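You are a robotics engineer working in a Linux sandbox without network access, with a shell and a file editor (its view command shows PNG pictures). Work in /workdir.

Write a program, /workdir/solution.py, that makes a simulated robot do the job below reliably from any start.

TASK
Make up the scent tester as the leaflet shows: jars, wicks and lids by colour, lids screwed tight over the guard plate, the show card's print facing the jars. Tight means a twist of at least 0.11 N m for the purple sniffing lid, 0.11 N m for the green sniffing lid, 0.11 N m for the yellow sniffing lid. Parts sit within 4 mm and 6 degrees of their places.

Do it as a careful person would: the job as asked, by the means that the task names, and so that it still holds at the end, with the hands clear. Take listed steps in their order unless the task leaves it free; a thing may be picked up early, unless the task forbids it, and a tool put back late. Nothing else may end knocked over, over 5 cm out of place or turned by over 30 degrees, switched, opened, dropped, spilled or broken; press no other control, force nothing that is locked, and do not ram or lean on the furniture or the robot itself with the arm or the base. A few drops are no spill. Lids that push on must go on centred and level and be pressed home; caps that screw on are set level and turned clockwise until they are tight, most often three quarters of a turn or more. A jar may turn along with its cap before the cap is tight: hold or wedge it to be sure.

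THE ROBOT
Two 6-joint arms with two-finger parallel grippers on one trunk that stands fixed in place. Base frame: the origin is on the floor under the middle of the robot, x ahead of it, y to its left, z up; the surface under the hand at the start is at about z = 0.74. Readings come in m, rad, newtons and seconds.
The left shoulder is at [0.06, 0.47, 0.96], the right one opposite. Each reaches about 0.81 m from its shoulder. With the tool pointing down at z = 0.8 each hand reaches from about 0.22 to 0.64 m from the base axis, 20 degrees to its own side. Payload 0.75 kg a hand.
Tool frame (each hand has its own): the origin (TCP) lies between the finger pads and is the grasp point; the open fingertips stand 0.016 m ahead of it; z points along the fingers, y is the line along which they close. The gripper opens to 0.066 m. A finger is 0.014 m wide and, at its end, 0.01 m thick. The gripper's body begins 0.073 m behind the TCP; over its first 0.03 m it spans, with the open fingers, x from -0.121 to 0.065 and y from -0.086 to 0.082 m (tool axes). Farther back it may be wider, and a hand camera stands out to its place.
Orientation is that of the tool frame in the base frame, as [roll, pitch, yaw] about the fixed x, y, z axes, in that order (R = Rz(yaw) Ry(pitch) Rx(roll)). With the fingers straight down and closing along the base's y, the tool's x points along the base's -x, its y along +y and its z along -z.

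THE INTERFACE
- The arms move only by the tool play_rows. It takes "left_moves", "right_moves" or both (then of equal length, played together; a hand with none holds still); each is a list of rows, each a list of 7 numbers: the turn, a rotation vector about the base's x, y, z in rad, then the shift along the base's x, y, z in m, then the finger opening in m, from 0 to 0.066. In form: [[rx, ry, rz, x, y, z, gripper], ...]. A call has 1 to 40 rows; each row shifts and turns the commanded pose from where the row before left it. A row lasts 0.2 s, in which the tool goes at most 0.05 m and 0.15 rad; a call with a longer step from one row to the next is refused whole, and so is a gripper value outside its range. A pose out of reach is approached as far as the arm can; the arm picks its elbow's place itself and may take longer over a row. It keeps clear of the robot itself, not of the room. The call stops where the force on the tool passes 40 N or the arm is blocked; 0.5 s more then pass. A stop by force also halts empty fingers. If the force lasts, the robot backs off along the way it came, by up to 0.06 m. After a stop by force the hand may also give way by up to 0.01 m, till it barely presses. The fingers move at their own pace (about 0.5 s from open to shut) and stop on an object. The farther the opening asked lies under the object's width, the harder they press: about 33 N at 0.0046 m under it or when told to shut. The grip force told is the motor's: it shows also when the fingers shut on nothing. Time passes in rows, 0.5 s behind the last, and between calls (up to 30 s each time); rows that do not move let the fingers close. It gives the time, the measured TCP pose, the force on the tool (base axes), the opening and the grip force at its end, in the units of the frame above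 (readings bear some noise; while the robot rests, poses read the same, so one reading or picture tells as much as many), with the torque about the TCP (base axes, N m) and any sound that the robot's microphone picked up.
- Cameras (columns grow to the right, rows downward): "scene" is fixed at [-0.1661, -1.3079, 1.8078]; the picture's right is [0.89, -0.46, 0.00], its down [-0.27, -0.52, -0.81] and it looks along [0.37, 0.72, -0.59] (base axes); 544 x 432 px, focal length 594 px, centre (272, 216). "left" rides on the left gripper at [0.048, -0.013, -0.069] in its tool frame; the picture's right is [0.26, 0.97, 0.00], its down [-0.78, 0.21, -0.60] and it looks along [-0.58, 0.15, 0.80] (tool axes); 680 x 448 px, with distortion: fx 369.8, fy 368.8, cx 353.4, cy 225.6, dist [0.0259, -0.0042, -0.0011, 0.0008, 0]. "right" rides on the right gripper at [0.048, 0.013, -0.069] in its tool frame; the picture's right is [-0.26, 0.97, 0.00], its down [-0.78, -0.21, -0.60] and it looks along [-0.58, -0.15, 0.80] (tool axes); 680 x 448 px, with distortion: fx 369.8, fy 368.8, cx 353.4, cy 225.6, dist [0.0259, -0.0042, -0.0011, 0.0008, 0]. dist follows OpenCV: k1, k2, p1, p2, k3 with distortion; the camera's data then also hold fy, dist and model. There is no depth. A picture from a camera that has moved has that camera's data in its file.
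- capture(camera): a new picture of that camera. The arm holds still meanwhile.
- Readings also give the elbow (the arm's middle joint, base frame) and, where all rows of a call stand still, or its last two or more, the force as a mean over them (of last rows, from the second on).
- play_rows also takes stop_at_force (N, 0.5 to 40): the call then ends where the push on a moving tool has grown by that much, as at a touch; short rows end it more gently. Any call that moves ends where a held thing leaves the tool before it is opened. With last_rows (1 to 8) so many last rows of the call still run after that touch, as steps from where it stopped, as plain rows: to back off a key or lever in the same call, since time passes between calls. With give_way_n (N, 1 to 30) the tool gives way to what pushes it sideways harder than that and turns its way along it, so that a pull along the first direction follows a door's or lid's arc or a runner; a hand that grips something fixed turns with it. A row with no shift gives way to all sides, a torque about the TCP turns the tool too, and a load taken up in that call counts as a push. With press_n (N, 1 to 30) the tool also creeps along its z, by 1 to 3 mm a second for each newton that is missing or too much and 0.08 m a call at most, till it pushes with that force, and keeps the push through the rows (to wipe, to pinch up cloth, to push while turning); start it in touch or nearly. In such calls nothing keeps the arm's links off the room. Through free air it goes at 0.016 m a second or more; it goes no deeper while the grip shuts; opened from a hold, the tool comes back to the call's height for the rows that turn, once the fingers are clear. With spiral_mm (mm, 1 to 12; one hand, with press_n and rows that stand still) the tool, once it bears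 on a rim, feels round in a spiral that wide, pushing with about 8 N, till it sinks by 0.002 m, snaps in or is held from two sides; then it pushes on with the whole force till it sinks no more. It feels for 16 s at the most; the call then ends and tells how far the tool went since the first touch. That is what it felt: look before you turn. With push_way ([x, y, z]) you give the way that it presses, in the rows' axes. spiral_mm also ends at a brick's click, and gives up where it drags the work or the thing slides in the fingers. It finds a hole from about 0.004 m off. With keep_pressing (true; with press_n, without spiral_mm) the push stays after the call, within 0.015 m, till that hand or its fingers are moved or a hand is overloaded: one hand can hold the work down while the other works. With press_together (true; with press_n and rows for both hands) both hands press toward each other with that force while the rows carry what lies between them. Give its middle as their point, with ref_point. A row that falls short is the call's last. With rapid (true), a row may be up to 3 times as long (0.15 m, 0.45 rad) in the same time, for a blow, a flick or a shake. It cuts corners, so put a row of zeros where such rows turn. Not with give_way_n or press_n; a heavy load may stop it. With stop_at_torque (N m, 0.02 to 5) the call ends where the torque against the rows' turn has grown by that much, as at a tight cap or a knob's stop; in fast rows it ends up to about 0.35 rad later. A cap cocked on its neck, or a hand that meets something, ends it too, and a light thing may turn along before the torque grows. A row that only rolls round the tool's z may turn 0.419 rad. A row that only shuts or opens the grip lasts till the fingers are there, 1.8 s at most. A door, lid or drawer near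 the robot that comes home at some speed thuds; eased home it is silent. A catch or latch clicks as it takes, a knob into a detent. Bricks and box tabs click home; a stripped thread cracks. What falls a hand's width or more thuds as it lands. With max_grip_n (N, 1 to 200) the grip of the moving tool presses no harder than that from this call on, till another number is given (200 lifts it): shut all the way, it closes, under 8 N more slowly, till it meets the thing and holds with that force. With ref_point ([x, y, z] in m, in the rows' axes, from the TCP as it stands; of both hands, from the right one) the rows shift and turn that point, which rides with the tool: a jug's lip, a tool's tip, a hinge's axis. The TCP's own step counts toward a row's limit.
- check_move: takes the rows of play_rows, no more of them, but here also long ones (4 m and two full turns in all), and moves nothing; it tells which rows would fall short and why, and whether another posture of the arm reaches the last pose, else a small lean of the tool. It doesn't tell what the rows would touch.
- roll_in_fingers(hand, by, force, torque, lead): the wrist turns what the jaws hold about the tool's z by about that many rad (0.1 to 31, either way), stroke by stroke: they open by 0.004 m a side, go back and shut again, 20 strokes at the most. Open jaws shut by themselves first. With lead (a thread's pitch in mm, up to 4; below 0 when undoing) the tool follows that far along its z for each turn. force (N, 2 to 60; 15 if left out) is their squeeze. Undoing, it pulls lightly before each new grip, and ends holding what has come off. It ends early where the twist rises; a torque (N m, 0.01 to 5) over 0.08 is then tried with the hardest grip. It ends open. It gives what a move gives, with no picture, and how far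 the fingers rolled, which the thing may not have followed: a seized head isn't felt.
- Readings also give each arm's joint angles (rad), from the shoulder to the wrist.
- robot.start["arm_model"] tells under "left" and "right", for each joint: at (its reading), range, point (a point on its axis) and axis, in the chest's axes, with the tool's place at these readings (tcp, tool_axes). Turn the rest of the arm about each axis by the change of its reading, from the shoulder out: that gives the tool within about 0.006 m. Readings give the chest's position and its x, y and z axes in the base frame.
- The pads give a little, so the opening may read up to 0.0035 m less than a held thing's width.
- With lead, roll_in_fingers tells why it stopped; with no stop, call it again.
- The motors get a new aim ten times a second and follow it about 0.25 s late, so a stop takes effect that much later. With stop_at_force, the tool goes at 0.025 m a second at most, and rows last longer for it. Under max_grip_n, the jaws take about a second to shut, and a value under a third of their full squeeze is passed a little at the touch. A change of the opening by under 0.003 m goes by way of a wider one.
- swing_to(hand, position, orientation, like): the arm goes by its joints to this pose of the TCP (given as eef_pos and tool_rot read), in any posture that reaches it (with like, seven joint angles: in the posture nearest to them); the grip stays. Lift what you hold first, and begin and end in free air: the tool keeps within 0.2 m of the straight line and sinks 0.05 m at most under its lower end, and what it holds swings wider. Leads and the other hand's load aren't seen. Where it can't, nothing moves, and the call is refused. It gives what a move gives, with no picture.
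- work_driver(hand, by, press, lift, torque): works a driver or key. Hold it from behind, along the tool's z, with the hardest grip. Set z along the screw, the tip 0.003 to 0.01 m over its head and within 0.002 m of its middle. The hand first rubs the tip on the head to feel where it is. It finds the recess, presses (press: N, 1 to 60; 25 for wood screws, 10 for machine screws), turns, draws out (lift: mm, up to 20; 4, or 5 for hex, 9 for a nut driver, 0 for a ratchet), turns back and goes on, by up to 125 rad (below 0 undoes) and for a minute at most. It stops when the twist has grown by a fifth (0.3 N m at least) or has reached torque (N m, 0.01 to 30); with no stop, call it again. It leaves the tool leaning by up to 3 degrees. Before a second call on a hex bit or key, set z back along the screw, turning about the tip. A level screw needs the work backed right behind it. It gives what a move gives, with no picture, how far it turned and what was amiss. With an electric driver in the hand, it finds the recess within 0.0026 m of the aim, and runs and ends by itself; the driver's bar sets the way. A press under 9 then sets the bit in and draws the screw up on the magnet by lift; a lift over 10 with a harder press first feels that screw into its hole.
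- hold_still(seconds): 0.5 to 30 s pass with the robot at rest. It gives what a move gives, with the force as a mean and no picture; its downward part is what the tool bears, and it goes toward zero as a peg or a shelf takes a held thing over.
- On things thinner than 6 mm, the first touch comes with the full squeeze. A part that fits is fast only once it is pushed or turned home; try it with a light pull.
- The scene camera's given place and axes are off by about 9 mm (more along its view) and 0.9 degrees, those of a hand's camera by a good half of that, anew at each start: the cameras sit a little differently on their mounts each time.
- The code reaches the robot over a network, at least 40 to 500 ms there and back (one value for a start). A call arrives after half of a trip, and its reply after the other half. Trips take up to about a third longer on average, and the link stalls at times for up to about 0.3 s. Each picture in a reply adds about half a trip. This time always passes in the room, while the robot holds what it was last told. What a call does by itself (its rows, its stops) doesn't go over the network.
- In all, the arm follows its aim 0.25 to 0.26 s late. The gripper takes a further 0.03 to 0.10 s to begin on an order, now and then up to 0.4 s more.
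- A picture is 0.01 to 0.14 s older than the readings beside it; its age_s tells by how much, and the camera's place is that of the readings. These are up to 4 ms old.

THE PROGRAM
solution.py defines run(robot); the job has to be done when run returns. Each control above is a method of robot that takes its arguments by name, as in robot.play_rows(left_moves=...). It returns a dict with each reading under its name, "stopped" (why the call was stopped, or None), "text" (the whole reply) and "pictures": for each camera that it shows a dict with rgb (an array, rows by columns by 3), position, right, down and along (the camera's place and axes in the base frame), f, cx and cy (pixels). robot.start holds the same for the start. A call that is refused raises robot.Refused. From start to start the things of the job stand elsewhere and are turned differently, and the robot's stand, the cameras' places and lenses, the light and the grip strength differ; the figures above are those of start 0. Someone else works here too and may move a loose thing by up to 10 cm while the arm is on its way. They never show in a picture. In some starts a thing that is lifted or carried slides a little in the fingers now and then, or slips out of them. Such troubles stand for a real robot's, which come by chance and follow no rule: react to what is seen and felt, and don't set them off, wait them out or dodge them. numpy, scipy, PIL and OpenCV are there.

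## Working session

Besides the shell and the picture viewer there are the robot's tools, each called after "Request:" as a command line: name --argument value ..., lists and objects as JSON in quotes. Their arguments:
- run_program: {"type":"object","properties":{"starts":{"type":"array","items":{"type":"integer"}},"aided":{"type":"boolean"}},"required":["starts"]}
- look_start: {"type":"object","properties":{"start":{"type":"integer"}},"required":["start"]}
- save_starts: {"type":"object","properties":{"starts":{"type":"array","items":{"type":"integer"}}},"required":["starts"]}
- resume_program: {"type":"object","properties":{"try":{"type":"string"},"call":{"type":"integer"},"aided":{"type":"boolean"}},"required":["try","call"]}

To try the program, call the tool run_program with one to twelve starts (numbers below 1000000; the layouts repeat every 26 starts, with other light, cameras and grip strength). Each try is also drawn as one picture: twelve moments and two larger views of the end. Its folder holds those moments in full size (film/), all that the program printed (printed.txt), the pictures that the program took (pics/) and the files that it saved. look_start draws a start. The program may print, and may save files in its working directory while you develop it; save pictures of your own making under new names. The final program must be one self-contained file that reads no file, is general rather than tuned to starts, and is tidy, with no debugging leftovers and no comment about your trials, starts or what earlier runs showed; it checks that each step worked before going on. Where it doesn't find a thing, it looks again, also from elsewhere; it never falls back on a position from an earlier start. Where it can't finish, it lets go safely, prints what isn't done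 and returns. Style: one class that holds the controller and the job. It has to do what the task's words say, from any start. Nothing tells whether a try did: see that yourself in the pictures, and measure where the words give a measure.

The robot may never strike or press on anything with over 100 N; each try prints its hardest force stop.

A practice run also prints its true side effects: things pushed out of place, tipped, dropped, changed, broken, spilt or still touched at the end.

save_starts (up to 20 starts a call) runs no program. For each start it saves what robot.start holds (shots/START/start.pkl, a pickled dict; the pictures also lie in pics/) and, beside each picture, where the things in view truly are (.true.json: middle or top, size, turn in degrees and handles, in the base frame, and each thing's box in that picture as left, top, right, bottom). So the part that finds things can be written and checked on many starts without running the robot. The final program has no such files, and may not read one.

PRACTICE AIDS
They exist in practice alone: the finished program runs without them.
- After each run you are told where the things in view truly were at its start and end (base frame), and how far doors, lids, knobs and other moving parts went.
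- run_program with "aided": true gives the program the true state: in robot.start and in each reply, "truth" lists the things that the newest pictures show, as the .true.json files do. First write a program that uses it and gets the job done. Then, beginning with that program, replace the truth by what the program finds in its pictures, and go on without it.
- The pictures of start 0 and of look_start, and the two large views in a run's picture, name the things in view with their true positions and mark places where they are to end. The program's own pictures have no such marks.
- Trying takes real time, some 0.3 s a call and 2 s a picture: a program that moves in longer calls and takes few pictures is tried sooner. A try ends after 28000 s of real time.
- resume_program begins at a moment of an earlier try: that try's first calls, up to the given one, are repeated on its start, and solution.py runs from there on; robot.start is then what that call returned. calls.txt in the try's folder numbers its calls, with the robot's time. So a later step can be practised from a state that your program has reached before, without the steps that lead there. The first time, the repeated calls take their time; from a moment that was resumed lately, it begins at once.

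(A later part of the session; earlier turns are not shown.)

```bash
cd /workdir/dev; cat src/c_pictures.py src/d_arms.py
```

```text
# ---------------------------------------------------------------- pictures

# Hue range, saturation range and the width in pixels of print or glare that is closed over.
PALETTE = {"purple": (235, 300, 0.22, 1, 7), "green": (80, 145, 0.2, 1, 7), "yellow": (38, 65, 0.42, 1, 7),
           "teal": (148, 205, 0.14, 1, 13), "table": (15, 42, 0.17, 0.42, 1),
           "grey": (0, 360, 0, 0.15, 1), "pale": (0, 360, 0, 0.17, 7)}

# The weights of red, green and blue that tell a colour from grey, even under glare.
TINTS = {"purple": (0.3, -1, 0.7), "green": (-0.6, 1, -0.4), "yellow": (0.3, 0.7, -1), "teal": (-1, 0.5, 0.5)}

# How far a fit may turn and shift a thing, about and along its x, y and z.
UNCALIBRATED = np.array([0.06, 0.06, 0.1, 0.01, 0.01, 0.015])
ON_TABLE = np.array([0.002, 0.002, 0.3, 0.01, 0.01, 0.0003])
IN_HOLDER = np.array([0.03, 0.002, 0.1, 0.005, 0.005, 0.0005])
ANYHOW = np.array([0.3, 0.3, 0.3, 0.01, 0.01, 0.01])
NEAR = np.array([0.005, 0.005, 0.1, 0.004, 0.004, 0.001])
OTHER_EYE = np.array([0.01, 0.01, 0.02, 0.003, 0.003, 0.003])
SEATED = np.array([0.01, 0.01, 0.02, 0.001, 0.001, 0.001])
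RELEASED = np.array([0.08, 0.08, 0.08, 0.002, 0.002, 0.004])
ON_THREAD = np.array([0.03, 0.03, 0.01, 0.0005, 0.0005, 0.003])
IN_FINGERS = np.array([0.02, 0.1, 0.02, 0.003, 0.001, 0.003])
ACROSS_FINGERS = np.array([0.02, 0.001, 0.02, 0.0001, 0.001, 0.0001])


def project(view, points):
    """Pixels of points given in the camera's frame."""
    depth = np.maximum(points[..., 2], 0.005)
    u, v = np.clip(points[..., 0] / depth, -4, 4), np.clip(points[..., 1] / depth, -4, 4)
    k1, k2, p1, p2 = view.distortion[:4]
    r2 = np.minimum(u * u + v * v, 2.0)
    radial = 1 + k1 * r2 + k2 * r2 * r2
    return np.stack([u * radial + 2 * p1 * u * v + p2 * (r2 + 2 * u * u),
                     v * radial + p1 * (r2 + 2 * v * v) + 2 * p2 * u * v], -1) * view.focal + view.centre


def pixels_of(view, pose, points):
    return project(view, apply(inv(view.camera) @ pose, points))


def sample(image, pixels, order=cv2.INTER_LINEAR):
    """The image at pixels of any array shape, 0 outside it."""
    flat = pixels.reshape(-1, 2).astype(np.float32)
    padded = np.vstack([flat, np.zeros((-len(flat) % 512 + 512, 2), np.float32)]).reshape(-1, 512, 2)
    values = cv2.remap(image, padded, None, order)
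    return values.reshape(-1, *image.shape[2:])[:len(flat)].reshape(*pixels.shape[:-1], *image.shape[2:])


def silhouette(view, solids, margin=0):
    """Mask of convex solids, each given as a pose and its corners."""
    mask = np.zeros(view.rgb.shape[:2], np.uint8)
    for pose, corners in solids:
        points = apply(inv(view.camera) @ pose, corners)
        if points[:, 2].max() > 0.01:
            cv2.fillConvexPoly(mask, cv2.convexHull(project(view, points).round().astype(np.int32)), 1)
    return cv2.dilate(mask, np.ones((2 * margin + 1,) * 2)) > 0


def colour_maps(rgb):
    hue, saturation, value = cv2.split(cv2.cvtColor(cv2.GaussianBlur(rgb, (0, 0), 0.8), cv2.COLOR_RGB2HSV))
    maps = {}
    for name, (hue_low, hue_high, low, high, gap) in PALETTE.items():
        mask = (hue >= hue_low) & (hue <= hue_high) & (saturation >= low) & (saturation <= high)
        mask &= value > {"pale": 75, "grey": 45}.get(name, 12)
        mask = cv2.morphologyEx(mask.astype(np.uint8), cv2.MORPH_OPEN, np.ones((3, 3)))
        maps[name] = cv2.morphologyEx(mask * np.uint8(255), cv2.MORPH_CLOSE, np.ones((gap, gap)))
    return maps


def best_of(fits):
    return max(fits, key=lambda fit: fit.met * fit.share, default=None)


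def trace_edges(view, points, tangents, inwards, colours, reach):
    """Looks across each predicted edge sample (camera frame) for the edge itself.

    Gives the found pixel, the inward normal in the picture and whether an edge was found."""
    pixels = project(view, points)
    along = project(view, points + 1e-4 * tangents) - pixels
    along /= norm(along, axis=1, keepdims=True) + 1e-12
    normals = along[:, ::-1] * (1, -1)
    normals *= np.sign(((project(view, points + 1e-4 * inwards) - pixels) * normals).sum(1, keepdims=True))
    steps = np.arange(-reach - 3, reach + 3.1, 0.5)
    line = pixels[:, None] + steps[:, None] * normals[:, None]
    profile = sum(sample(view.rgb, line + k * along[:, None], cv2.INTER_CUBIC) for k in (-1.2, 0, 1.2)) / 3
    slope = 2 * gaussian_filter1d(profile, 1.6, axis=1, order=1)
    strength = norm(slope, axis=2)
    fitting = np.where((colours == "bright")[:, None], slope.sum(2) > 0, 1.0)
    for colour in set(colours) & set(view.maps):
        rows = colours == colour
        shown = sample(view.maps[colour], line[rows]) / 255
        fitting[rows] = np.roll(shown, -5, 1) - np.roll(shown, 5, 1)
        if colour == "pale":
            fitting[rows] += slope[rows].min(2) > 8
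        if colour in TINTS and reach <= 4:
            tint = profile[rows] @ TINTS[colour] / (profile[rows].mean(2) + 10)
            fitting[rows] += np.roll(tint, -4, 1) - np.roll(tint, 4, 1) > 0.06
    peaks = (strength >= np.roll(strength, 1, 1)) & (strength > np.roll(strength, -1, 1)) & (strength > 2.5)
    merit = peaks * (abs(steps) <= reach) * (fitting > 0.4) * np.sqrt(strength) * np.exp(-(steps / reach) ** 2)
    best, rows = merit.argmax(1).clip(1, len(steps) - 2), np.arange(len(points))
    before, top, after = (strength[rows, best + k] for k in (-1, 0, 1))
    offset = steps[best] + 0.25 * (before - after) / np.minimum(before - 2 * top + after, -1e-6)
    found = pixels + offset[:, None] * normals
    return found, normals, (merit[rows, best] > 0) & (sample(view.open, found) > 0.9)


class ScentTester:
    """The controller of the two arms and the job that they do. A hitch in any step raises RuntimeError."""

    def __init__(self, robot):
        self.robot = robot
        self.reply = robot.start
        self.things = make_things()
        self.parts = [thing for thing in self.things.values() if thing.grasps]
        self.base = self.things["base"]
        self.calibrated, self.unsurveyed, self.shaken = False, True, False
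        self.attempts, self.patience = 0, 0
        self.table_top = np.empty((0, 2))
        self.arms = {}
        for hand in HANDS:
            tool = read_tool(robot.start, hand)
            joints = inverse(hand, inv(shoulder(hand)) @ tool)
            mount = inv(tool) @ read_camera(robot.start["pictures"][hand])
            self.arms[hand] = Record(joints=joints, aim=joints, bias=np.zeros(6), width=OPEN, opening=OPEN,
                                     given_mount=mount, mount=mount, root=shoulder(hand), offsets=np.zeros(6),
                                     white=np.full(3, 170.0), held=None, grip=None, gripped=0.0)

    # ------------------------------------------------------------ moving

    def anchor(self, hand):
        """Commands an arm to stay where it is, so that its aim is known from then on; tells whether the robot took that."""
        joints = self.arms[hand].joints
        aim = joints - lags(joints)[0]
        pose = shoulder(hand) @ forward(hand, aim)
        try:
            self.note(self.robot.swing_to(hand=hand, position=pose[:3, 3].tolist(), like=list(self.reply[hand + "_joint angles"]),
                                          orientation=Rotation.from_matrix(pose[:3, :3]).as_euler("xyz").tolist()))
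        except self.robot.Refused:
            return False
        self.arms[hand].aim, self.arms[hand].bias = aim, np.zeros(6)
        return True

    def tool(self, hand, joints=None):
        """Where the tool truly is at these joint readings."""
        arm = self.arms[hand]
        return arm.root @ forward(hand, (arm.joints if joints is None else joints) + arm.offsets)

    def joints_for(self, hand, pose):
        arm = self.arms[hand]
        return inverse(hand, inv(arm.root) @ pose) - arm.offsets

    def note(self, reply):
        self.reply = reply
        for hand, arm in self.arms.items():
            arm.joints = inverse(hand, inv(shoulder(hand)) @ read_tool(reply, hand))
            arm.opening = reply[hand + "_opening"]
            if arm.held:
                arm.held.pose = self.tool(hand) @ arm.grip

    def play(self, hand, aims, rest=2, **options):
        """Commands a row of joint aims."""
        arm = self.arms[hand]
        poses = forward(hand, np.array([arm.aim, *aims]))
        rows = []
        for step in difference(poses[1:], poses[:-1]) if len(aims) else []:
            count = int(max(norm(step[:3]) / 0.145, norm(step[3:]) / 0.048)) + 1
            rows += [[*(step / count).tolist(), arm.width]] * count
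        rows += [[0.0] * 6 + [arm.width]] * rest
        for first in range(0, len(rows), 40):
            self.note(self.robot.play_rows(**{hand + "_moves": rows[first:first + 40]}, **options))
            if self.reply["stopped"]:
                reason, arm.aim = self.reply["stopped"], arm.joints - lags(arm.joints)[0]
                self.anchor(hand)
                raise RuntimeError(f"the {hand} arm was stopped: {reason}")
        if len(aims):
            arm.aim = aims[-1]
        if self.has_lost_hold(hand):
            raise RuntimeError(f"the {arm.held.name} has slipped from the fingers")

    def has_lost_hold(self, hand):
        arm = self.arms[hand]
        return arm.held is not None and arm.opening < arm.gripped - min(0.008, arm.gripped / 2)

    def follow(self, hand, waypoints, pace=0.04, free=True):
        """Moves through joint waypoints, aiming past each by the joints' friction.

        In free air, a share of the error that is left is taken as a bias of the commanded pose."""
        arm = self.arms[hand]
        aims, last = [], arm.joints
        sag, play = lags(last)
        lead = np.clip((arm.aim + sag - last) / play, -1, 1) * (0.5, 0.7, 0.5, 0.5, 0.5, 0.5)
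        for joints in limited(hand, np.array(waypoints), -0.06):
            change = joints - last
            lead = np.where(abs(change) > 1e-4, np.tanh(change / JOINT_EASE), lead)
            step = difference(*forward(hand, np.array([joints, last])))
            count = int(max(norm(step[3:]), 0.3 * norm(step[:3]), 0.2 * abs(change).max()) / pace) + 1
            for target in np.linspace(last, joints, count + 1)[1:]:
                sag, play = lags(target)
                aims.append(target + lead * play - sag)
            last = joints
        self.play(hand, aims)
        error = difference(*forward(hand, np.array([arm.joints, last])))
        if norm(error[3:]) > 0.03:
            if not self.anchor(hand):
                self.relax(hand)
            raise RuntimeError(f"the {hand} arm doesn't follow its way")
        if free:
            bias = np.clip(arm.bias + 0.3 * error, -BIAS_LIMIT, BIAS_LIMIT)
            arm.aim, arm.bias = inverse(hand, stepped(forward(hand, arm.aim), bias - arm.bias)), bias

    def slopes(self, hand, joints, point):
        """How a point of the tool turns and shifts, in base axes, with each joint."""
        poses = self.tool(hand, joints + np.vstack([np.zeros(6), 1e-5 * np.eye(6)])) @ shift(*point)
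        return difference(poses[1:], poses[0]).T / 1e-5

    def correction(self, hand, goal, point):
        """Joints that bring a point of the tool to its place at goal, sparing joints that need hardly move."""
        joints = self.arms[hand].joints
        scale = JOINT_STRIDE * max(1.0, abs(self.joints_for(hand, goal) - joints).max() / 0.01)
        free, change = np.ones(6, bool), np.zeros(6)
        for sweep in range(5):
            error = difference(goal @ shift(*point), self.tool(hand, joints + change) @ shift(*point)) / LEEWAY
            slope = self.slopes(hand, joints + change, point) / LEEWAY[:, None] * free
            change = change + np.linalg.solve(slope.T @ slope + np.diag(scale ** -2.0), slope.T @ error - change / scale ** 2)
            if sweep in (2, 3):
                free &= abs(change) > JOINT_STILL
                change = change * free
        return joints + change

    def error(self, hand, goal, point=(0, 0, 0)):
        return difference(goal @ shift(*point), self.tool(hand) @ shift(*point))

    def settle(self, hand, goal, point, tolerance, height=2.5 * MM, tries=4):
        """Brings a point of the tool to its place at goal, by as many corrections as it takes."""
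        for attempt in range(tries + 2):
            error = self.error(hand, goal, point)
            placed = norm(error[3:5]) < tolerance and abs(error[5]) < height
            aligned = norm(error[:2]) < 25 * tolerance and abs(error[2]) < 10 * tolerance
            if placed and aligned or attempt >= tries and norm(error[3:]) < 4 * MM or norm(error[3:]) > 0.05:
                break
            self.follow(hand, [self.correction(hand, goal, point)], pace=0.015)
        if norm(self.error(hand, goal, point)[3:]) > 0.008:
            raise RuntimeError(f"the {hand} hand doesn't get to where it should")

    def slide(self, hand, goal, pace=0.012, free=True):
        """Moves the tool to goal on a straight line."""
        start = self.tool(hand)
        count = int(norm(goal[:3, 3] - start[:3, 3]) / 0.015) + 1
        steps = difference(goal, start) * np.linspace(0, 1, count + 1)[1:, None]
        self.follow(hand, self.joints_for(hand, stepped(start, steps)), pace, free)

    def relax(self, hand):
        """Takes back whatever push the arm's aim puts on the things that it touches."""
        arm = self.arms[hand]
        self.play(hand, [arm.joints - lags(arm.joints)[0]], rest=1)

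    def fingers(self, hand, width, force=FULL_GRIP):
        self.arms[hand].width = width
        self.play(hand, [], rest=2 if force == FULL_GRIP else 5, max_grip_n=force)

    def shortfall(self, hand, way, points):
        """By how much a way through joint waypoints comes closer to things than it should, and than its ends do."""
        samples = np.vstack([np.linspace(a, b, int(abs(b - a).max() / 0.04) + 2) for a, b in zip(way, way[1:])])
        gaps = self.gaps(self.tool(hand, samples), points, self.arms[hand].held, self.hand_cloud(OTHER[hand]))
        return norm((np.minimum(gaps[[0, -1]].min(0) - MM, 0.025) - gaps.min(0)).clip(0))

    def travel(self, hand, goal):
        """Moves through free air to a tool pose: over whatever is in the way, and around it where that won't do."""
        arm, points, options = self.arms[hand], self.moving_points(hand), []
        ends = np.array([arm.joints, limited(hand, self.joints_for(hand, goal), -0.01)])
        for height in (0, 0.85, 0.88, 0.92, 0.96, 1.0, 1.05)[3 * self.unsurveyed:]:
            rise = height - self.tool(hand, ends)[:, 2, 3]
            raised = limited(hand, self.joints_for(hand, shift(z=rise) @ self.tool(hand, ends)), 0.03)
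            way = np.array([ends[0], *np.where(rise[:, None] > 0.005, raised, ends), ends[1]])
            options.append((self.shortfall(hand, way, points), way))
            if options[-1][0] == 0:
                break
        shortfall, way = min(options, key=lambda option: option[0])
        for bend in np.random.default_rng(0).normal(size=(300, 2, 6)) * np.resize((0.05, 0.12, 0.25), (300, 1, 1)):
            if shortfall < 0.005:
                break
            bent = np.array([way[0], *np.clip(way[1:3] + bend, JOINT_LOW, JOINT_HIGH), way[3]])
            trial = self.shortfall(hand, bent, points)
            if trial < shortfall - 0.5 * MM:
                shortfall, way = trial, bent
        corners = [joints for joints, end in zip(way[1:3], ends) if (joints != end).any()]
        self.follow(hand, np.repeat([*corners, ends[1]], 2, 0), pace=0.03 if arm.held else 0.04)

    def park(self, hand):
        if norm(self.error(hand, parking(hand))[3:]) > 0.05:
            self.travel(hand, parking(hand))

    def is_parked(self, hand):
        return not self.arms[hand].held and norm(self.error(hand, parking(hand))[3:]) < 0.05
```

```bash
cd /workdir/dev; cat src/e_seeing.py src/f_calib.py
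```

```text
    # ------------------------------------------------------------ seeing

    def look(self, hand):
        """A picture by a hand's camera, with its colours sorted and the robot masked out."""
        picture = self.robot.capture(camera=hand)["pictures"][hand]
        view = Record(hand=hand, raw=picture["rgb"], joints=self.arms[hand].joints, distortion=picture["dist"],
                      focal=np.array([picture["f"], picture["fy"]]), centre=np.array([picture["cx"], picture["cy"]]) - 0.5)
        self.develop(view)
        return view

    def develop(self, view):
        arm = self.arms[view.hand]
        tool = self.tool(view.hand, view.joints)
        view.camera = tool @ arm.mount
        view.rgb = view.raw * (170 / arm.white).astype(np.float32)
        view.maps = colour_maps(view.rgb)
        solids = [(tool, corners) for corners in finger_corners(arm.opening)]
        other = OTHER[view.hand]
        solids += [(self.tool(other), corners) for corners in finger_corners(self.arms[other].opening) + body_corners()]
        hidden = silhouette(view, solids, 6)
        if not self.calibrated:
            dark = cv2.morphologyEx((view.raw.max(2) < 42).astype(np.uint8), cv2.MORPH_OPEN, np.ones((9, 9)))
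            hidden |= cv2.dilate(dark, np.ones((11, 11))) > 0
        view.open = np.pad(~hidden[4:-4, 4:-4], 4).astype(np.float32)

    def others(self, ignored):
        return [thing for thing in self.things.values() if thing.pose is not None and thing is not ignored]

    def bystanders(self, thing):
        return [other for other in self.others(thing) if other.colour]

    def holder_of(self, thing):
        return next((hand for hand, arm in self.arms.items() if arm.held is thing), None)

    def loose_parts(self):
        return [part for part in self.parts if part.pose is not None and part.seat is None and not self.holder_of(part)]

    def visible_edges(self, thing, pose, view):
        """Indices of the edge samples that the view should show, and which of them lie before their own colour."""
        edges = thing.shape.edges
        eye = (inv(pose) @ view.camera)[:3, 3]
        sight = eye - edges.point
        index = np.flatnonzero(((sight * edges.front).sum(1) > 0) & ((sight * edges.back).sum(1) < 0))
        index = index[sample(view.open, pixels_of(view, pose, edges.point[index])) > 0.9]
        sight = sight[index] / norm(sight[index], axis=1, keepdims=True)
        across = np.cross(sight, edges.tangent[index])
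        across *= np.sign((across * edges.inward[index]).sum(1, keepdims=True)) / (norm(across, axis=1, keepdims=True) + 1e-9)
        beside = edges.point[index] - 1.5 * MM * across
        hidden, faint = np.zeros((2, len(index)), bool)
        for other in [thing] + self.bystanders(thing):
            local = np.eye(4) if other is thing else inv(other.pose) @ pose
            start, points = apply(local, [eye])[0], apply(local, beside)
            alike, solid = np.isin(edges.colour[index], (other.colour, "blank")), np.ones(len(index), bool)
            margin = 2.5 * MM if thing is self.base and other.kind in ("plate", "card") else -0.3 * MM
            if other.kind == "jar" and thing.kind == "wick":
                inner = apply(local, edges.point[index])
                mouth = inner + (start - inner) * (JAR_TOP * MM - inner[:, 2:]) / (start[2] - inner[:, 2:])
                solid = norm(mouth[:, :2], axis=1) > (JAR_BORE - 0.5) * MM
            for number, piece in enumerate(other.shape.pieces):
                middle = piece.corners.mean(0) - start
                near = norm(np.cross(sight @ local[:3, :3].T, middle), axis=1) < norm(piece.half) + 0.004
                near &= (edges.piece[index] != number) if other is thing else True
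                for flags, rows, limit in ((hidden, near & solid, 1 - 2.5 * MM / norm(eye)),
                                           (hidden if other is thing else faint, near & alike, 9.0)):
                    if rows.any():
                        flags[rows] |= pierces(start, points[rows], piece, limit, margin)
        return index[~hidden], faint[~hidden]

    def fit(self, thing, views, start, spread, pivot=None, reaches=(14, 8, 4, 2.5, 2)):
        """Lays a thing's edges on those in the views. spread: how far it may turn and shift about pivot.

        Gives the pose, the number of edge samples that were met and expected, and the share of the two."""
        pivot = footing(start) if pivot is None else pivot
        edges, inner, step = thing.shape.edges, inv(pivot) @ start, np.zeros(6)
        for reach in reaches:
            pose, traces, expected = pivot @ motion(step) @ inner, [], 0
            for view in views:
                index, faint = self.visible_edges(thing, pose, view)
                if reach > 4 and (~faint).sum() >= 12:
                    index, faint = index[~faint], faint[~faint]
                expected += len(index) - 0.4 * faint.sum()
                if len(index):
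                    local = inv(view.camera) @ pose
                    found, normals, good = trace_edges(
                        view, apply(local, edges.point[index]), edges.tangent[index] @ local[:3, :3].T,
                        edges.inward[index] @ local[:3, :3].T, np.where(faint, "plain", edges.colour[index]), reach)
                    traces.append((view, apply(inner, edges.point[index[good]]), found[good], normals[good], index[good]))
            if not traces:
                return Record(pose=start, share=0.0, met=0, expected=0)
            for scale in (reach / 2, reach / 4, reach / 6, reach / 6):
                misses, slopes = [], []
                for view, points, found, normals, _ in traces:
                    local, moved = inv(view.camera) @ pivot, apply(motion(step), points)
                    seen = apply(local, moved)
                    misses.append(((found - project(view, seen)) * normals).sum(1))
                    pull = normals * view.focal / seen[:, 2:]
                    pull = np.c_[pull, -(pull * seen[:, :2]).sum(1) / seen[:, 2]] @ local[:3, :3]
                    slopes.append(np.c_[np.cross(moved - step[3:], pull), pull])
                miss, slope = np.concatenate(misses), np.vstack(slopes)
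                weighted = slope.T / (1 + (miss / scale) ** 2) / max(1.0, scale) ** 2
                information = weighted @ slope + np.diag(spread ** -2.0)
                step = step + np.linalg.solve(information, weighted @ miss - step / spread ** 2)
        met = int((abs(miss) < 1.0).sum())
        return Record(pose=pivot @ motion(step) @ inner, share=met / max(expected, met), met=met, expected=expected,
                      doubt=np.sqrt(np.diag(inv(information))), miss=miss, traces=traces)

    def evidence(self, thing, view, colour):
        """+1 where the view shows the colour, -1 where it doesn't, 0 where other things or the robot explain it."""
        shown = view.maps[colour] > 0
        unknown = np.zeros_like(shown)
        for other in self.bystanders(thing):
            if thing is self.base and other.seat is not None:
                continue
            covered = silhouette(view, [(other.pose, piece.corners) for piece in other.shape.pieces], 2)
            alike = other.colour == colour or {other.colour, colour} == {"pale", "grey"} or other.kind == "leaflet"
            unknown |= covered if alike else covered & ~shown
            if other.kind == "base" and colour in COLOURS:
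                unknown |= silhouette(view, [(other.pose, ring(28, 10, BASE_TOP, middle=(POCKET_X[colour], -53)))], 2)
        return cv2.blur(np.where(unknown, 0, np.where(shown, 1, -1)).astype(np.float32) * view.open, (3, 3))

    def candidates(self, thing, views, rest, low, high, count=3):
        """Likely poses of a thing that stands as rest says, with x, y and yaw between low and high."""
        form = thing.shape
        jars = [part for part in self.parts if thing is self.base and part.kind == "jar" and part.seat is not None]
        full = form.fill + [(colour, weight, apply(jar.seat, points)) for jar in jars for colour, weight, points in jar.shape.fill]
        maps = [{colour: self.evidence(thing, view, colour) for colour, _, _ in form.fill} for view in views]

        def score(places, fill):
            poses, total = shift(places[:, 0], places[:, 1], TABLE) @ turn("z", places[:, 2]) @ rest, 0.0
            for view, shown in zip(views, maps):
                merit = sum(weight * sample(shown[colour], pixels_of(view, poses, points)).mean(1) for colour, weight, points in fill)
                if form.face is not None:
                    merit *= ((view.camera[:3, 3] - poses[:, :3, 3]) * (poses[:, :3, :3] @ form.face)).sum(1) > 0
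                total += merit
            return total
        span = high[2] - low[2]
        yaws = low[2] + np.linspace(0, span, int(span * max(norm(piece.half) for piece in form.pieces) / 0.014) + 1, endpoint=False)
        x, y = grid(np.arange(low[0], high[0], form.cell), np.arange(low[1], high[1], form.cell))
        colour, _, points = form.fill[0]
        heart = apply(rest, points).mean(0) * (0, 0, 1) + np.stack(grid((-0.6, 0.6), (-0.6, 0.6), [0]), -1) * (
            0.04 if thing.kind == "plate" else form.cell)
        glimpsed = sum(sample(shown[colour], pixels_of(view, shift(x, y, TABLE), heart)).max(1) > 0.5
                       for view, shown in zip(views, maps)) > 0
        if not np.any(glimpsed):
            return []
        places = np.array([np.c_[x[glimpsed], y[glimpsed], np.full(glimpsed.sum(), yaw)] for yaw in yaws])
        sparse = [(colour, weight, points[::1 + len(points) // 9]) for colour, weight, points in full]
        scores = np.concatenate([score(row, sparse) for row in places])
        places, results = places.reshape(-1, 3), []
        for _ in range(count + 2):
            place = places[scores.argmax()]
            turned = abs((places[:, 2] - place[2] + span / 2) % span - span / 2)
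            scores[(norm(places[:, :2] - place[:2], axis=1) < 0.02) & (turned < 0.5)] = -np.inf
            for size in (0.6, 0.5, 0.3, 0.15):
                trials = place + np.stack(grid(*[(0, -size, size)] * 3), -1) * (form.cell, form.cell, span / len(yaws))
                merits = score(trials, full)
                place = trials[merits.argmax()]
            if all(norm((place - other) * (1, 1, 0.05)) > 0.005 for _, other in results):
                results.append((merits.max(), place))
        return [shift(*place[:2], TABLE) @ turn("z", place[2]) @ rest
                for merit, place in sorted(results, key=lambda result: -result[0])[:count] if merit > 0.2]

    def put(self, thing, pose):
        """Notes where a thing is, and with it, whatever goes along."""
        thing.pose, hand = pose, self.holder_of(thing)
        if hand:
            self.arms[hand].grip = inv(self.tool(hand)) @ pose
        elif thing is self.base:
            for part in self.parts:
                if part.seat is not None:
                    part.pose = None if pose is None else pose @ part.seat
        elif thing.seat is not None:
            thing.seat = None if pose is None else inv(self.base.pose) @ pose
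        elif thing.kind == "card" and pose is not None:
            self.things["holder"].pose = footing(pose, TABLE)

    def locate(self, thing, views, low=(0.27, -0.55), high=(0.8, 0.45)):
        """Seeks a thing on the table in these views; gives the share of its edges that was met."""
        fits, holder, best = [], self.things["holder"].pose, None
        spread = IN_HOLDER if thing.kind == "card" else ON_TABLE
        for number, rest in enumerate(thing.rests):
            yaws = (0, 2 * np.pi / (1 if number else thing.shape.symmetry))
            for pose in self.candidates(thing, views, rest, (*low, yaws[0]), (*high, yaws[1])):
                self.put(thing, pose)
                fits.append(self.fit(thing, views, pose, spread))
            if fits and best_of(fits).share < 0.7:
                fits.append(self.fit(thing, views, best_of(fits).pose, spread, reaches=(28, 20, 14, 8, 4, 2.5, 2)))
            best = best_of(fits)
            if best and best.share > 0.7 and best.met > 20:
                break
        found = best is not None and best.share > (0.35 if len(views) > 1 else 0.7) and best.met > 20
        self.things["holder"].pose = holder
        self.put(thing, best.pose if found else None)
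        self.unsurveyed |= not found
        return best.share if found else 0.0

    def locate_fallen(self, part, views, least):
        """Seeks a part that has gone missing at any height and slant: it may have come down on the base or on other parts."""
        home = self.goal(part) if part.kind == "lid" else self.base.pose @ part.home
        fits, middle = [self.fit(part, views, home, RELEASED)], self.base.pose[:2, 3]
        for height, (number, rest) in product((0.005, 0.025, 0.05, 0.07), enumerate(part.rests)):
            yaw = 2 * np.pi / (1 if number else part.shape.symmetry)
            reach = 0.35 if height < 0.01 else 0.14
            for pose in self.candidates(part, views, shift(z=height) @ rest, (*middle - reach, 0), (*middle + reach, yaw), 2):
                fits.append(self.fit(part, views, pose, ANYHOW))
        best = self.fit(part, views, best_of(fits).pose, ANYHOW)
        if best.share > max(least, 0.55) and best.met > 40:
            part.pose, part.seat = best.pose, inv(self.base.pose) @ best.pose

    def locate_leaflet(self, views):
        """Finds the line of the leaflet's foot at the back of the table, and then its place along that line."""
        leaflet = self.things["leaflet"]
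        poses = self.candidates(leaflet, views, np.eye(4), (0.6, -0.3, -1.8), (0.9, 0.2, -1.35), 5)
        best = line = best_of([self.fit(leaflet, views, pose, ON_TABLE) for pose in poses])
        for along in sorted(np.arange(-0.27, 0.28, 0.015), key=abs) if line else ():
            if best.share < 0.85:
                best = best_of([best, self.fit(leaflet, views, line.pose @ shift(along), ON_TABLE, reaches=(14, 6, 2.5))])
        leaflet.pose = best.pose if best and best.share > 0.35 else None

    def survey_poses(self, hand, attempt):
        side, mount = SIDE[hand], self.arms[hand].mount
        aside = about((0.45, 0, 0), turn("z", (0, 0.35, -0.35)[attempt]))
        for (x, y), azimuth, tilt in (((0.44, 0.06), -0.6, 0.1), ((0.43, 0.27), -0.1, -0.1), ((0.6, 0.1), -0.8, 0.15),
                                      ((0.6, 0.26), 0.5, 0.15)):
            yield aside @ aimed(mount, pointing_down(azimuth * side, tilt), (x, y * side - 0.04, TABLE), 0.38)

    def survey(self):
        """Looks over the table, from one place after another, till everything that stands on it is found."""
        leaflet = self.things["leaflet"]
        sought = [self.base] + [part for kind in ("card", "jar", "lid", "wick", "plate") for part in self.parts if part.kind == kind]
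        sought = [thing for thing in sought if thing.seat is None and not self.holder_of(thing)]
        for attempt in range(3):
            views = []
            for hand in HANDS:
                if not self.arms[hand].held:
                    self.park(OTHER[hand])
                    for pose in self.survey_poses(hand, attempt):
                        self.travel(hand, pose)
                        views.append(self.look(hand))
            for thing in sought:
                if thing.pose is not None and thing.seat is None:
                    fit = self.fit(thing, views, thing.pose, IN_HOLDER if thing.kind == "card" else ON_TABLE)
                    self.put(thing, fit.pose if fit.share > 0.35 or fit.expected < 20 else None)
            for thing in sought:
                share = self.locate(thing, views) if thing.pose is None else 1.0
                if share < 0.7 and thing.missed_at is not None and thing.grasps and self.base.pose is not None:
                    self.locate_fallen(thing, views, share)
                if leaflet.pose is None and thing.kind == "card":
                    self.locate_leaflet(views)
            if all(thing.pose is not None for thing in sought + [leaflet]):
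                break
        self.unsurveyed = False
        for hand in HANDS:
            side, zone = SIDE[hand], self.things[hand + " neighbour"]
            reaches = [(apply(part.pose, part.shape.corners)[:, 1] * side).max() + 0.05 for part in self.loose_parts()]
            reach = max(reaches + [0.3 if zone.pose is None else zone.pose[1, 3] * side])
            zone.pose = shift(0.55, reach * side, TABLE) @ np.diag([1, side, 1, 1])
        self.map_table(views)

    def map_table(self, views):
        """Notes points of this work place that lie well inside the table's edges."""
        right, left = (self.things[hand + " neighbour"].pose[1, 3] for hand in HANDS[::-1])
        cells = np.stack(np.broadcast_arrays(np.arange(0.2, 0.8, 0.005)[:, None], np.arange(right, left, 0.005), TABLE), -1)
        bare = sum(sample(view.open * (view.maps["table"] > 0), pixels_of(view, np.eye(4), cells)) for view in views) > 0.9
        inner = cv2.erode(bare.astype(np.uint8), np.ones((9, 9)), borderValue=0) > 0
        self.table_top = np.vstack([self.table_top, cells[inner, :2]])

    def watch(self, view):
        """Makes sure that the loose parts close to the camera are still at their places."""
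        for part in self.loose_parts():
            colour, _, points = part.shape.fill[0]
            pixels = pixels_of(view, part.pose, points)
            bare = sample(view.open * (view.maps[colour] == 0), pixels).mean()
            if part.kind != "card" and bare > 0.7 and norm(part.pose[:3, 3] - view.camera[:3, 3]) < 0.3:
                if sample(self.evidence(part, view, colour), pixels).mean() < -0.7:
                    middle = part.pose[:2, 3]
                    self.locate(part, [view], middle - 0.13, middle + 0.13)
                    raise RuntimeError(f"the {part.name} isn't where it was")

    def sight(self, thing, view, spread=NEAR):
        """Measures a thing anew from close by, where it should be.

        A view that makes it out badly is passed over if it was missed and then found at this very place before."""
        is_base = thing is self.base
        if thing.shape.symmetry == ROUND and thing.pose[2, 2] > 0.9:
            spread = spread * (1, 1, 0.01, 1, 1, 1)
        start = footing(thing.pose, TABLE) if is_base else thing.pose
        fit = self.fit(thing, [view], start, spread)
        if fit.share < 0.75 and not self.holder_of(thing):
            guesses = (start @ turn("x", (-0.08, -0.04, 0.04, 0.08)) if thing.kind == "card"
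                       else shift(*np.array(grid((-3, 3), (-3, 3))) * MM) @ start)
            fit = best_of([fit] + [self.fit(thing, [view], guess, spread) for guess in guesses])
        if fit.share > (0.6 if is_base else 0.5) and fit.expected >= 8:
            self.put(thing, fit.pose)
            return
        confirmed = thing.missed_at is not None and norm(thing.missed_at - thing.pose[:2, 3]) < 6 * MM
        if fit.expected < (60 if is_base else 8) or confirmed and fit.share > 0.2:
            return
        if not self.holder_of(thing):
            thing.missed_at, thing.seat = thing.pose[:2, 3], None
            self.locate(thing, [] if thing.kind == "card" else [view], thing.missed_at - 0.13, thing.missed_at + 0.13)
            if is_base and thing.pose is None:
                self.put(thing, start)
        raise RuntimeError(f"the {thing.name} isn't where it was")

    def second_view(self, hand):
        """A picture by a hand that looks on, placed by the base that it shows."""
        view = self.look(hand)
        fit = self.fit(self.base, [view], self.base.pose, OTHER_EYE)
        if fit.share > 0.5:
            view.camera = self.base.pose @ inv(fit.pose) @ view.camera
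        return view

    def measure_held(self, hand, views):
        """Finds how the held thing lies in the fingers. The first view is the hand's own, which tells best across them."""
        thing, pivot, fits = self.arms[hand].held, self.tool(hand) @ shift(z=PINCH), []
        for swing, x, z in [(0, 0, 0)] + list(product((0, -0.15, 0.15, -0.3, 0.3), (0, -0.005, 0.005), (0.002, 0.008))):
            start = pivot @ shift(x, 0, z) @ turn("y", swing) @ inv(pivot) @ thing.pose
            fits.append(self.fit(thing, views, start, IN_FINGERS, pivot))
            if fits[-1].share > 0.8 - 0.005 * len(fits):
                break
        best = best_of(fits)
        if best.share < 0.45:
            raise RuntimeError(f"the {thing.name} can't be made out in the fingers")
        if len(views) > 1:
            best = self.fit(thing, views[:1], best.pose, ACROSS_FINGERS, pivot)
        self.put(thing, best.pose)

    # ------------------------------------------------------------ calibrating

    def solve_calibration(self, sightings):
        """Fits each arm's camera mount, joint offsets and shoulder to what it saw of the base.

        Gives how far each sighting is from the fit, in units of its noise."""
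        base = self.base
        spread = np.r_[CALIBRATION_SPREAD, CALIBRATION_SPREAD, 0.05, 0.05, 0.3]
        first, values = footing(base.pose, TABLE), np.zeros(len(spread))

        def unpack(values, hand):
            own = values[..., 18 * HANDS.index(hand):][..., :18]
            return (self.arms[hand].given_mount @ motion(own[..., :6]), own[..., 6:12], shoulder(hand) @ motion(own[..., 12:]),
                    first @ shift(values[..., 36], values[..., 37]) @ turn("z", values[..., 38]))
        for sweep in range(12):
            trials, misses = values + np.vstack([0 * spread, 1e-6 * np.eye(len(spread))]), []
            for hand, joints, seen in sightings:
                mount, offsets, root, place = unpack(trials, hand)
                misses.append(as_step(inv(place) @ root @ forward(hand, joints + offsets) @ mount @ seen) / SIGHTING_NOISE)
            misses = np.stack(misses, 1)
            sizes = norm(misses[0], axis=1)
            misses = (misses / np.hypot(1, sizes / 4 * (sweep > 3))[:, None]).reshape(len(trials), -1)
            slope = (misses[1:] - misses[0]) / 1e-6
            values -= np.linalg.solve(slope @ slope.T + np.diag(spread ** -2.0), slope @ misses[0] + values / spread ** 2)
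        for hand, arm in self.arms.items():
            arm.mount, arm.offsets, arm.root, base.pose = unpack(values, hand)
        return sizes

    def see_base(self, hand, whites):
        """Measures the base in a new picture, however badly the arm is calibrated. Gives a sighting, or None."""
        arm, base = self.arms[hand], self.base
        view = self.look(hand)
        if not whites:
            brightness = view.raw.min(2)
            arm.white = np.median(view.raw[brightness >= np.percentile(brightness, 97)], 0)
            self.develop(view)

        def refine(pose):
            for reaches in ((20, 14, 10, 6), (10, 6, 4, 2.5, 2)):
                fit = self.fit(base, [view], pose, UNCALIBRATED, reaches=reaches)
                pose = fit.pose
            return fit
        fits = [refine(base.pose)] if whites else []
        if not fits or fits[0].share < 0.8:
            fits += map(refine, self.candidates(base, [view], np.eye(4), (0.3, -0.35, 0), (0.68, 0.3, 2 * np.pi)))
        best = best_of(fits)
        if best is None or best.share < 0.68 or best.met < 200:
            return None
        pixels = pixels_of(view, best.pose, probes("pale", 1, range(-80, 81, 20), (22, 32, 42), [BASE_TOP])[2])
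        whites += list(sample(view.raw, pixels)[sample(view.open, pixels) > 0.9])
        arm.white = np.median(whites, 0) if whites else arm.white
        if base.pose is None:
            base.pose = best.pose
        return hand, view.joints, inv(view.camera) @ best.pose

    def viewpoints(self, hand, target, distances):
        """Tool poses, well within an arm's reach, from which its camera looks at a target."""
        azimuth, tilt, roll, distance = grid(np.linspace(-1.3, 1.3, 9), np.linspace(-0.5, 0.5, 6), np.linspace(-0.4, 0.4, 5), distances)
        orientations = turn("z", azimuth_from(hand, target) + azimuth) @ turn("x", roll) @ pointing_down(0, tilt)
        tools = aimed(self.arms[hand].mount, orientations, target, distance)
        joints = self.joints_for(hand, tools)
        return tools[(joint_margin(joints) > 0.08) & (abs(joints[:, 3]) < 1.1)]

    def calibrate_arm(self, hand, attempt, sightings):
        """Adds an arm's sightings of the base, from well above everything; tells whether they all agree."""
        arm, overviews = self.arms[hand], list(self.survey_poses(hand, attempt))
        whites, visited, count, sizes = [], [arm.joints], 0, np.zeros(1)
        while count < 8 and len(visited) < 16 and sizes.max() < 25:
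            if self.base.pose is not None:
                tools = self.viewpoints(hand, self.base.pose[:3, 3] + 0.02 * UP, (0.2, 0.25, 0.3))
                tools = tools[(tools[:, 2, 3] > 0.895) & (tools[:, 0, 3] < 0.5)]
                novelty = norm((self.joints_for(hand, tools)[:, None] - visited) * (2, 1.5, 1, 1, 1, 0.7), axis=2).min(1)
                self.travel(hand, tools[novelty.argmax() if count else novelty.argsort()[len(tools) // 4]])
            elif overviews:
                self.travel(hand, overviews.pop(0))
            else:
                break
            visited.append(arm.joints)
            sighting = self.see_base(hand, whites)
            if sighting:
                sightings.append(sighting)
                sizes, count = self.solve_calibration(sightings), count + 1
        return count >= 6 and (sizes > 8).sum() <= 2 and sizes.max() < 25

    def calibrate(self):
        """Finds out where the tools and cameras of both arms truly are; each attempt looks from other places."""
        attempt, sightings, self.base.pose = self.attempts % 3, [], None
        self.attempts += 1
        for hand in HANDS:
            self.anchor(hand)
        for hand in HANDS[::-1 if attempt == 1 else 1]:
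            self.park(OTHER[hand])
            if not self.calibrate_arm(hand, attempt, sightings):
                raise RuntimeError(f"the {hand} arm's sightings of the base don't agree")
        self.calibrated = True
```

```bash
cd /workdir/dev; cat src/g_plan.py
```

```text
    # ------------------------------------------------------------ planning

    def hand_cloud(self, hand):
        return apply(self.tool(hand), hand_points(round(self.arms[hand].opening, 3))[:, :3])

    def droop(self, hand):
        """How far a corner of a card that is held off its middle would sink if it swung in the fingers."""
        arm = self.arms[hand]
        return 1.2 * abs((inv(arm.grip) @ shift(z=PINCH))[0, 3]) if arm.held.kind == "card" else 0.0

    def moving_points(self, hand):
        arm = self.arms[hand]
        points = hand_points(round(max(arm.opening, arm.width), 3))
        if arm.held:
            form = arm.held.shape
            load = apply(arm.grip, np.vstack([form.corners[::1 + len(form.corners) // 40], form.edges.point[::12]]))
            if self.droop(hand) > 5 * MM:
                load = np.vstack([load, load - self.droop(hand) * self.tool(hand)[2, :3]])
            points = np.vstack([points, np.c_[load, np.zeros(len(load))]])
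        return points

    def gaps(self, tools, points, ignored, other_hand=None):
        """For each tool pose, the room between its points and the table, each thing and the other hand."""
        cloud, margin = apply(tools, points[:, :3]), 0.045
        obstacles = [(apply(thing.pose, thing.shape.corners), partial(clearance, pose=thing.pose, pieces=thing.shape.pieces))
                     for thing in self.others(ignored)]
        if other_hand is not None:
            obstacles.append((other_hand, lambda near: cKDTree(other_hand).query(near)[0] - 0.012))
        gaps = np.full((len(tools), len(obstacles) + 1), margin - points[:, 3].max())
        gaps[:, 0] = (cloud[..., 2] - TABLE - points[:, 3]).min(1)
        lowest, highest = cloud.min(0), cloud.max(0)
        for column, (corners, distance) in enumerate(obstacles, 1):
            low, high = corners.min(0) - margin, corners.max(0) + margin
            some = np.flatnonzero(((highest > low) & (lowest < high)).all(1))
            rows, near = np.nonzero(((cloud[:, some] > low) & (cloud[:, some] < high)).all(2))
            if len(rows):
                np.minimum.at(gaps[:, column], rows, distance(cloud[rows, some[near]]) - points[some[near], 3])
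        return gaps

    def strain(self, hand, tools):
        """How awkward tool poses are for an arm; infinite where it can't reach them."""
        joints = self.joints_for(hand, tools)
        margin = joint_margin(joints)
        return np.where(margin > 0, 0.12 / (abs(margin) + 0.04) + 0.12 * joints[..., 3] ** 2 + 0.06 * joints[..., 5] ** 2, np.inf)

    def grasp_cost(self, hand, thing, tools, opening):
        """The cost of holding a thing with these tool poses, with the ways there and away."""
        cost = self.strain(hand, tools)
        for away in (backed_off(tools), shift(z=thing.guide + 1.5 * HOVER) @ tools):
            excess = (-joint_margin(self.joints_for(hand, away))).clip(0)
            cost += np.where(excess < 0.07, (excess / 0.025) ** 2, np.inf)
        rows = np.flatnonzero(np.isfinite(cost))
        for part in np.array_split(rows, len(rows) // 200 + 1) if len(rows) else []:
            gaps = np.minimum(*(self.gaps(backed_off(tools[part], back), hand_points(round(opening, 3)), thing)
                                for back in (0, 0.6 * BACK_OFF)))
            crowding = ((0.011 - gaps[:, 1:]).clip(0) / 0.006) ** 2
            cost[part] += np.where(gaps.min(1) > 0.5 * MM, crowding.sum(1), np.inf)
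        return cost

    def holds(self, hand, thing):
        """The ways in which a hand can hold a thing: a row of tool poses for each family of grasps."""
        table = thing.grasps
        first = table.members[:, 0]
        return Record(hand=hand, tools=table.held[table.members], opening=table.opening[first], cost=table.cost[first], grasp=first)

    def present_hold(self, hand):
        arm = self.arms[hand]
        return Record(hand=hand, tools=arm.held.shape.alike[None] @ inv(arm.grip), opening=np.array([arm.opening + 0.012]),
                      cost=np.zeros(1), grasp=[None])

    def picks(self, hand, thing):
        """The holds, each with its best grasp on the thing as it lies, and that one's cost."""
        table, holds = thing.grasps, self.holds(hand, thing)
        pose = shift(z=max(TABLE - apply(thing.pose, thing.shape.corners)[:, 2].min(), 0)) @ thing.pose
        tools = pose @ table.pick
        failures = sum(norm(difference(tools, tried) * (1, 1, 1, 15, 15, 15), axis=1) < 0.35 for tried in thing.tried)
        cost = table.cost + 1.5 * failures ** 2
        for opening in set(table.opening):
            rows = table.opening == opening
            cost[rows] += self.grasp_cost(hand, thing, tools[rows], opening)
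        order = np.lexsort((cost, table.family))
        holds.grasp = order[np.unique(table.family[order], return_index=True)[1]]
        holds.cost = cost[holds.grasp]
        return holds

    def holding_costs(self, thing, pose, holds):
        """What each tool pose of the holds costs on the thing at a pose."""
        cost = np.full(holds.tools.shape[:2], np.inf)
        for opening in set(holds.opening):
            rows = (holds.opening == opening) & np.isfinite(holds.cost)
            tools = pose @ holds.tools[rows].reshape(-1, 4, 4)
            cost[rows] = self.grasp_cost(holds.hand, thing, tools, opening).reshape(-1, cost.shape[1]) if rows.any() else 0
        return cost

    def placing_costs(self, thing, holds):
        """The same at a part's place, where the camera should look down on the base.

        A lid needs room for a first twist, and the card goes in best when it is held by its middle."""
        goal = self.goal(thing)
        cost = self.holding_costs(thing, goal, holds)
        if thing.kind == "lid":
            cost += np.minimum(np.roll(cost, 2, 1), 5)
        if thing.kind == "card":
            cost += ((holds.tools @ shift(z=PINCH))[..., 0, 3] / 0.022) ** 2
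        cameras = shift(z=thing.guide + HOVER) @ goal @ holds.tools @ self.arms[holds.hand].mount
        x, y, z = np.moveaxis(apply(inv(cameras) @ self.base.pose, self.base.shape.edges.point[::8]), -1, 0)
        shown = ((abs(x) < 0.85 * z) & (y > -0.58 * z) & (y < -0.28 * z)).sum(-1)
        return cost + BLIND * (1 - shown / 25).clip(0) + 20 * (0.6 + holds.tools[..., 2, 2]).clip(0)

    @staticmethod
    def cheapest(legs, price):
        """The plan that goes straight, with the hold that costs least once price is added."""
        costs, holds = min(((holds.cost + price(holds).min(1), holds) for holds in legs), key=lambda option: option[0].min())
        return Record(cost=costs.min(), hand=holds.hand, grasp=holds.grasp[costs.argmin()], stop=None, taker=None)

    def free_places(self, thing, lying=False):
        """Places on the table where a thing can be set down between two holds, and how cramped each is."""
        form, step = thing.shape, 0.04 if lying else 0.02
        yaws = np.arange(0, 2 * np.pi / (1 if lying else form.symmetry), np.pi / (12 if thing.kind == "plate" else 6))
        x, y, yaw = grid(np.arange(0.3, 0.7, step), np.arange(-0.4, 0.4, step), yaws)
        poses = shift(x, y, TABLE) @ turn("z", yaw) @ (thing.rests[1] if lying else np.eye(4))
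        sides = ConvexHull(np.vstack([self.table_top, apply(self.base.pose, self.base.shape.corners)[:, :2]])).equations
        beyond = (apply(poses, form.corners[::1 + len(form.corners) // 40])[..., :2] @ sides[:, :2].T + sides[:, 2]).max((1, 2))
        poses, beyond = poses[beyond < 0.015], beyond[beyond < 0.015]
        points = apply(poses, form.edges.point[::4])
        room = np.min([clearance(points, other.pose, other.shape.pieces).min(1) for other in self.others(thing)], 0)
        cramped = 20 * (0.045 - room).clip(0) + 150 * (0.02 - room).clip(0) + 100 * beyond.clip(0)
        return poses[room > 0.009], cramped[room > 0.009]

    def plan_by_table(self, thing, firsts, seconds, best, lying=False):
        """Improves on the best plan, if it can, by a stop on the table between a first and a second hold."""
        stops, cramped = self.free_places(thing, lying)
        least = cramped + DETOUR
        for legs in (firsts, seconds) if len(stops) else ():
            least = least + np.min([(holds.cost + self.strain(holds.hand, stops[:, None, None] @ holds.tools).min(2)).min(1)
                                    for holds in legs], 0)
        for count, stop in enumerate(np.argsort(least)[:120]):
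            if best.cost <= least[stop] + 0.05 * count:
                break
            plan, onward = (self.cheapest(legs, partial(self.holding_costs, thing, stops[stop])) for legs in (firsts, seconds))
            plan.cost, plan.stop = plan.cost + onward.cost + cramped[stop] + DETOUR, stops[stop]
            best = min(best, plan, key=lambda plan: plan.cost)
        return best

    def shared_room(self, thing, giving, taking):
        """The room that two hands leave each other as one comes to a thing and the other leaves it."""
        points, distances = hand_points(OPEN), np.array([[0], [BACK_OFF / 2], [BACK_OFF]])
        return min(self.gaps(backed_off(moving, distances), points, thing, apply(still, points[:, :3])).min()
                   for moving, still in ((giving, taking), (taking, giving)))

    def plan_by_air(self, thing, firsts, seconds, best):
        """Improves on the best plan, if it can, by passing the thing from one hand to the other."""
        x, y, z, yaw = grid((0.36, 0.42), (-0.06, 0, 0.06), (0.12, 0.17), np.arange(0, 2 * np.pi, np.pi / 6))
        stops = shift(x, y, TABLE + z) @ turn("z", yaw)
        low = 40 * (0.18 - z)
        for giver in firsts:
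            taker = next(holds for holds in seconds if holds.hand != giver.hand)
            giving, taking = (holds.cost + self.strain(holds.hand, stops[:, None] @ holds.tools[:, 0]) for holds in (giver, taker))
            costs = giving[:, :, None] + taking[:, None] + low[:, None, None] + DETOUR
            wrists = [apply(holds.tools[:, 0], [(0, 0, -0.07)])[:, 0] for holds in (giver, taker)]
            totals = np.where(norm(wrists[0][:, None] - wrists[1], axis=2) > 0.125, costs.min(0), np.inf)
            for given, taken in zip(*np.unravel_index(totals.argsort(None)[:1500], totals.shape)):
                if totals[given, taken] >= best.cost:
                    break
                stop = stops[costs[:, given, taken].argmin()]
                tool = stop @ taker.tools[taken]
                room = self.shared_room(thing, stop @ giver.tools[given, 0], tool[0])
                cost = totals[given, taken] + (max(0.03 - room, 0) / 0.01) ** 2
                if room > 0.01 and cost < best.cost and np.isfinite(self.grasp_cost(taker.hand, thing, tool, OPEN)[0]):
                    best = Record(cost=cost, hand=giver.hand, grasp=giver.grasp[given], stop=stop, taker=taker.grasp[taken])
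        return best

    def plan(self, thing):
        """The hand and the grasp that take a part home, or to a stop on its way where it is grasped anew.

        A toppled part may first have to be laid down another way round, and the card to be passed there and back.
        With no way at all, the cost is infinite."""
        holder = self.holder_of(thing)
        firsts = [self.present_hold(holder)] if holder else [self.picks(hand, thing) for hand in HANDS]
        seconds = [self.holds(hand, thing) for hand in HANDS]
        for holds in seconds:
            holds.cost = holds.cost + self.placing_costs(thing, holds).min(1)
        best = self.cheapest(firsts, partial(self.placing_costs, thing))
        best.cost += thing.misses ** 2 if holder else 0
        if best.cost > sum(min(holds.cost.min() for holds in legs) for legs in (firsts, seconds)) + DETOUR + 1:
            if thing.kind != "card":
                best = self.plan_by_table(thing, firsts, seconds, best)
            if thing.kind == "card" or thing.kind == "plate" and best.cost > 8 * DETOUR:
                best = self.plan_by_air(thing, firsts, seconds, best)
        if np.isinf(best.cost) and thing.kind == "card":
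            best = self.plan_by_air(thing, firsts, [self.holds(hand, thing) for hand in HANDS], best)
        if np.isinf(best.cost) and len(thing.rests) > 1:
            for holds in seconds:
                holds.cost = np.where(holds.tools[:, 0, 2, 2] < -0.55, np.minimum(holds.cost, 4 * DETOUR), holds.cost)
            best = self.plan_by_table(thing, firsts, seconds, best, lying=True)
        return best

    def plan_stroke(self, lid):
        """The hand that best turns a lid, and its tool poses through one clockwise stroke, from the lid's foot."""
        options = []
        for hand, tilt in product(HANDS, TILTS[(TILTS >= 0) & (TILTS < 0.7)]):
            azimuths = azimuth_from(hand, lid.pose[:3, 3]) + np.arange(2.5, -2.55, -0.1)
            stroke = shift(z=(10.5 + 3 * np.sin(tilt)) * MM) @ pointing_down(azimuths, tilt) @ shift(z=-PINCH)
            cost = self.grasp_cost(hand, lid, shift(*(self.base.pose @ lid.home)[:3, 3]) @ stroke, 0.056)
            bounds = np.flatnonzero(np.diff(np.r_[0, cost < 1.6, 0])).reshape(-1, 2)
            options += [(40 / (end - start - 1) + (tilt / 0.45) ** 2 + cost[start:end].mean(), hand, stroke[start:end])
                        for start, end in bounds if end - start > 5]
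        if not options:
            raise RuntimeError(f"no hand has room to turn the {lid.name}")
        return min(options, key=lambda option: option[0])[1:]

    def plan_onlooker(self, hand, thing, descent=0.0):
        """A tool pose from which a free hand sees the face of a thing that the other one is to lower by a descent."""
        target, other = thing.pose[:3, 3] + (0.015 - descent) * UP, self.hand_cloud(OTHER[hand])
        tools = self.viewpoints(hand, target, (0.24, 0.28, 0.32))
        tools = tools[self.gaps(tools, hand_points(OPEN), None, np.vstack([other, other - descent * UP])).min(1) > 0.03]
        if not len(tools):
            raise RuntimeError(f"the {hand} hand has no room to look at the {thing.name}")
        sight = (tools @ self.arms[hand].mount)[:, :3, 3] - target
        distance = norm(sight, axis=1)
        facing = sight @ thing.pose[:3, :3] @ thing.shape.face / distance
        merit = np.minimum(abs(facing), 0.6) + 0.1 * (facing > 0) - abs(sight[:, 2] / distance - 0.65) - 1.5 * distance
        return tools[(merit - 0.1 * self.strain(hand, tools)).argmax()]
```

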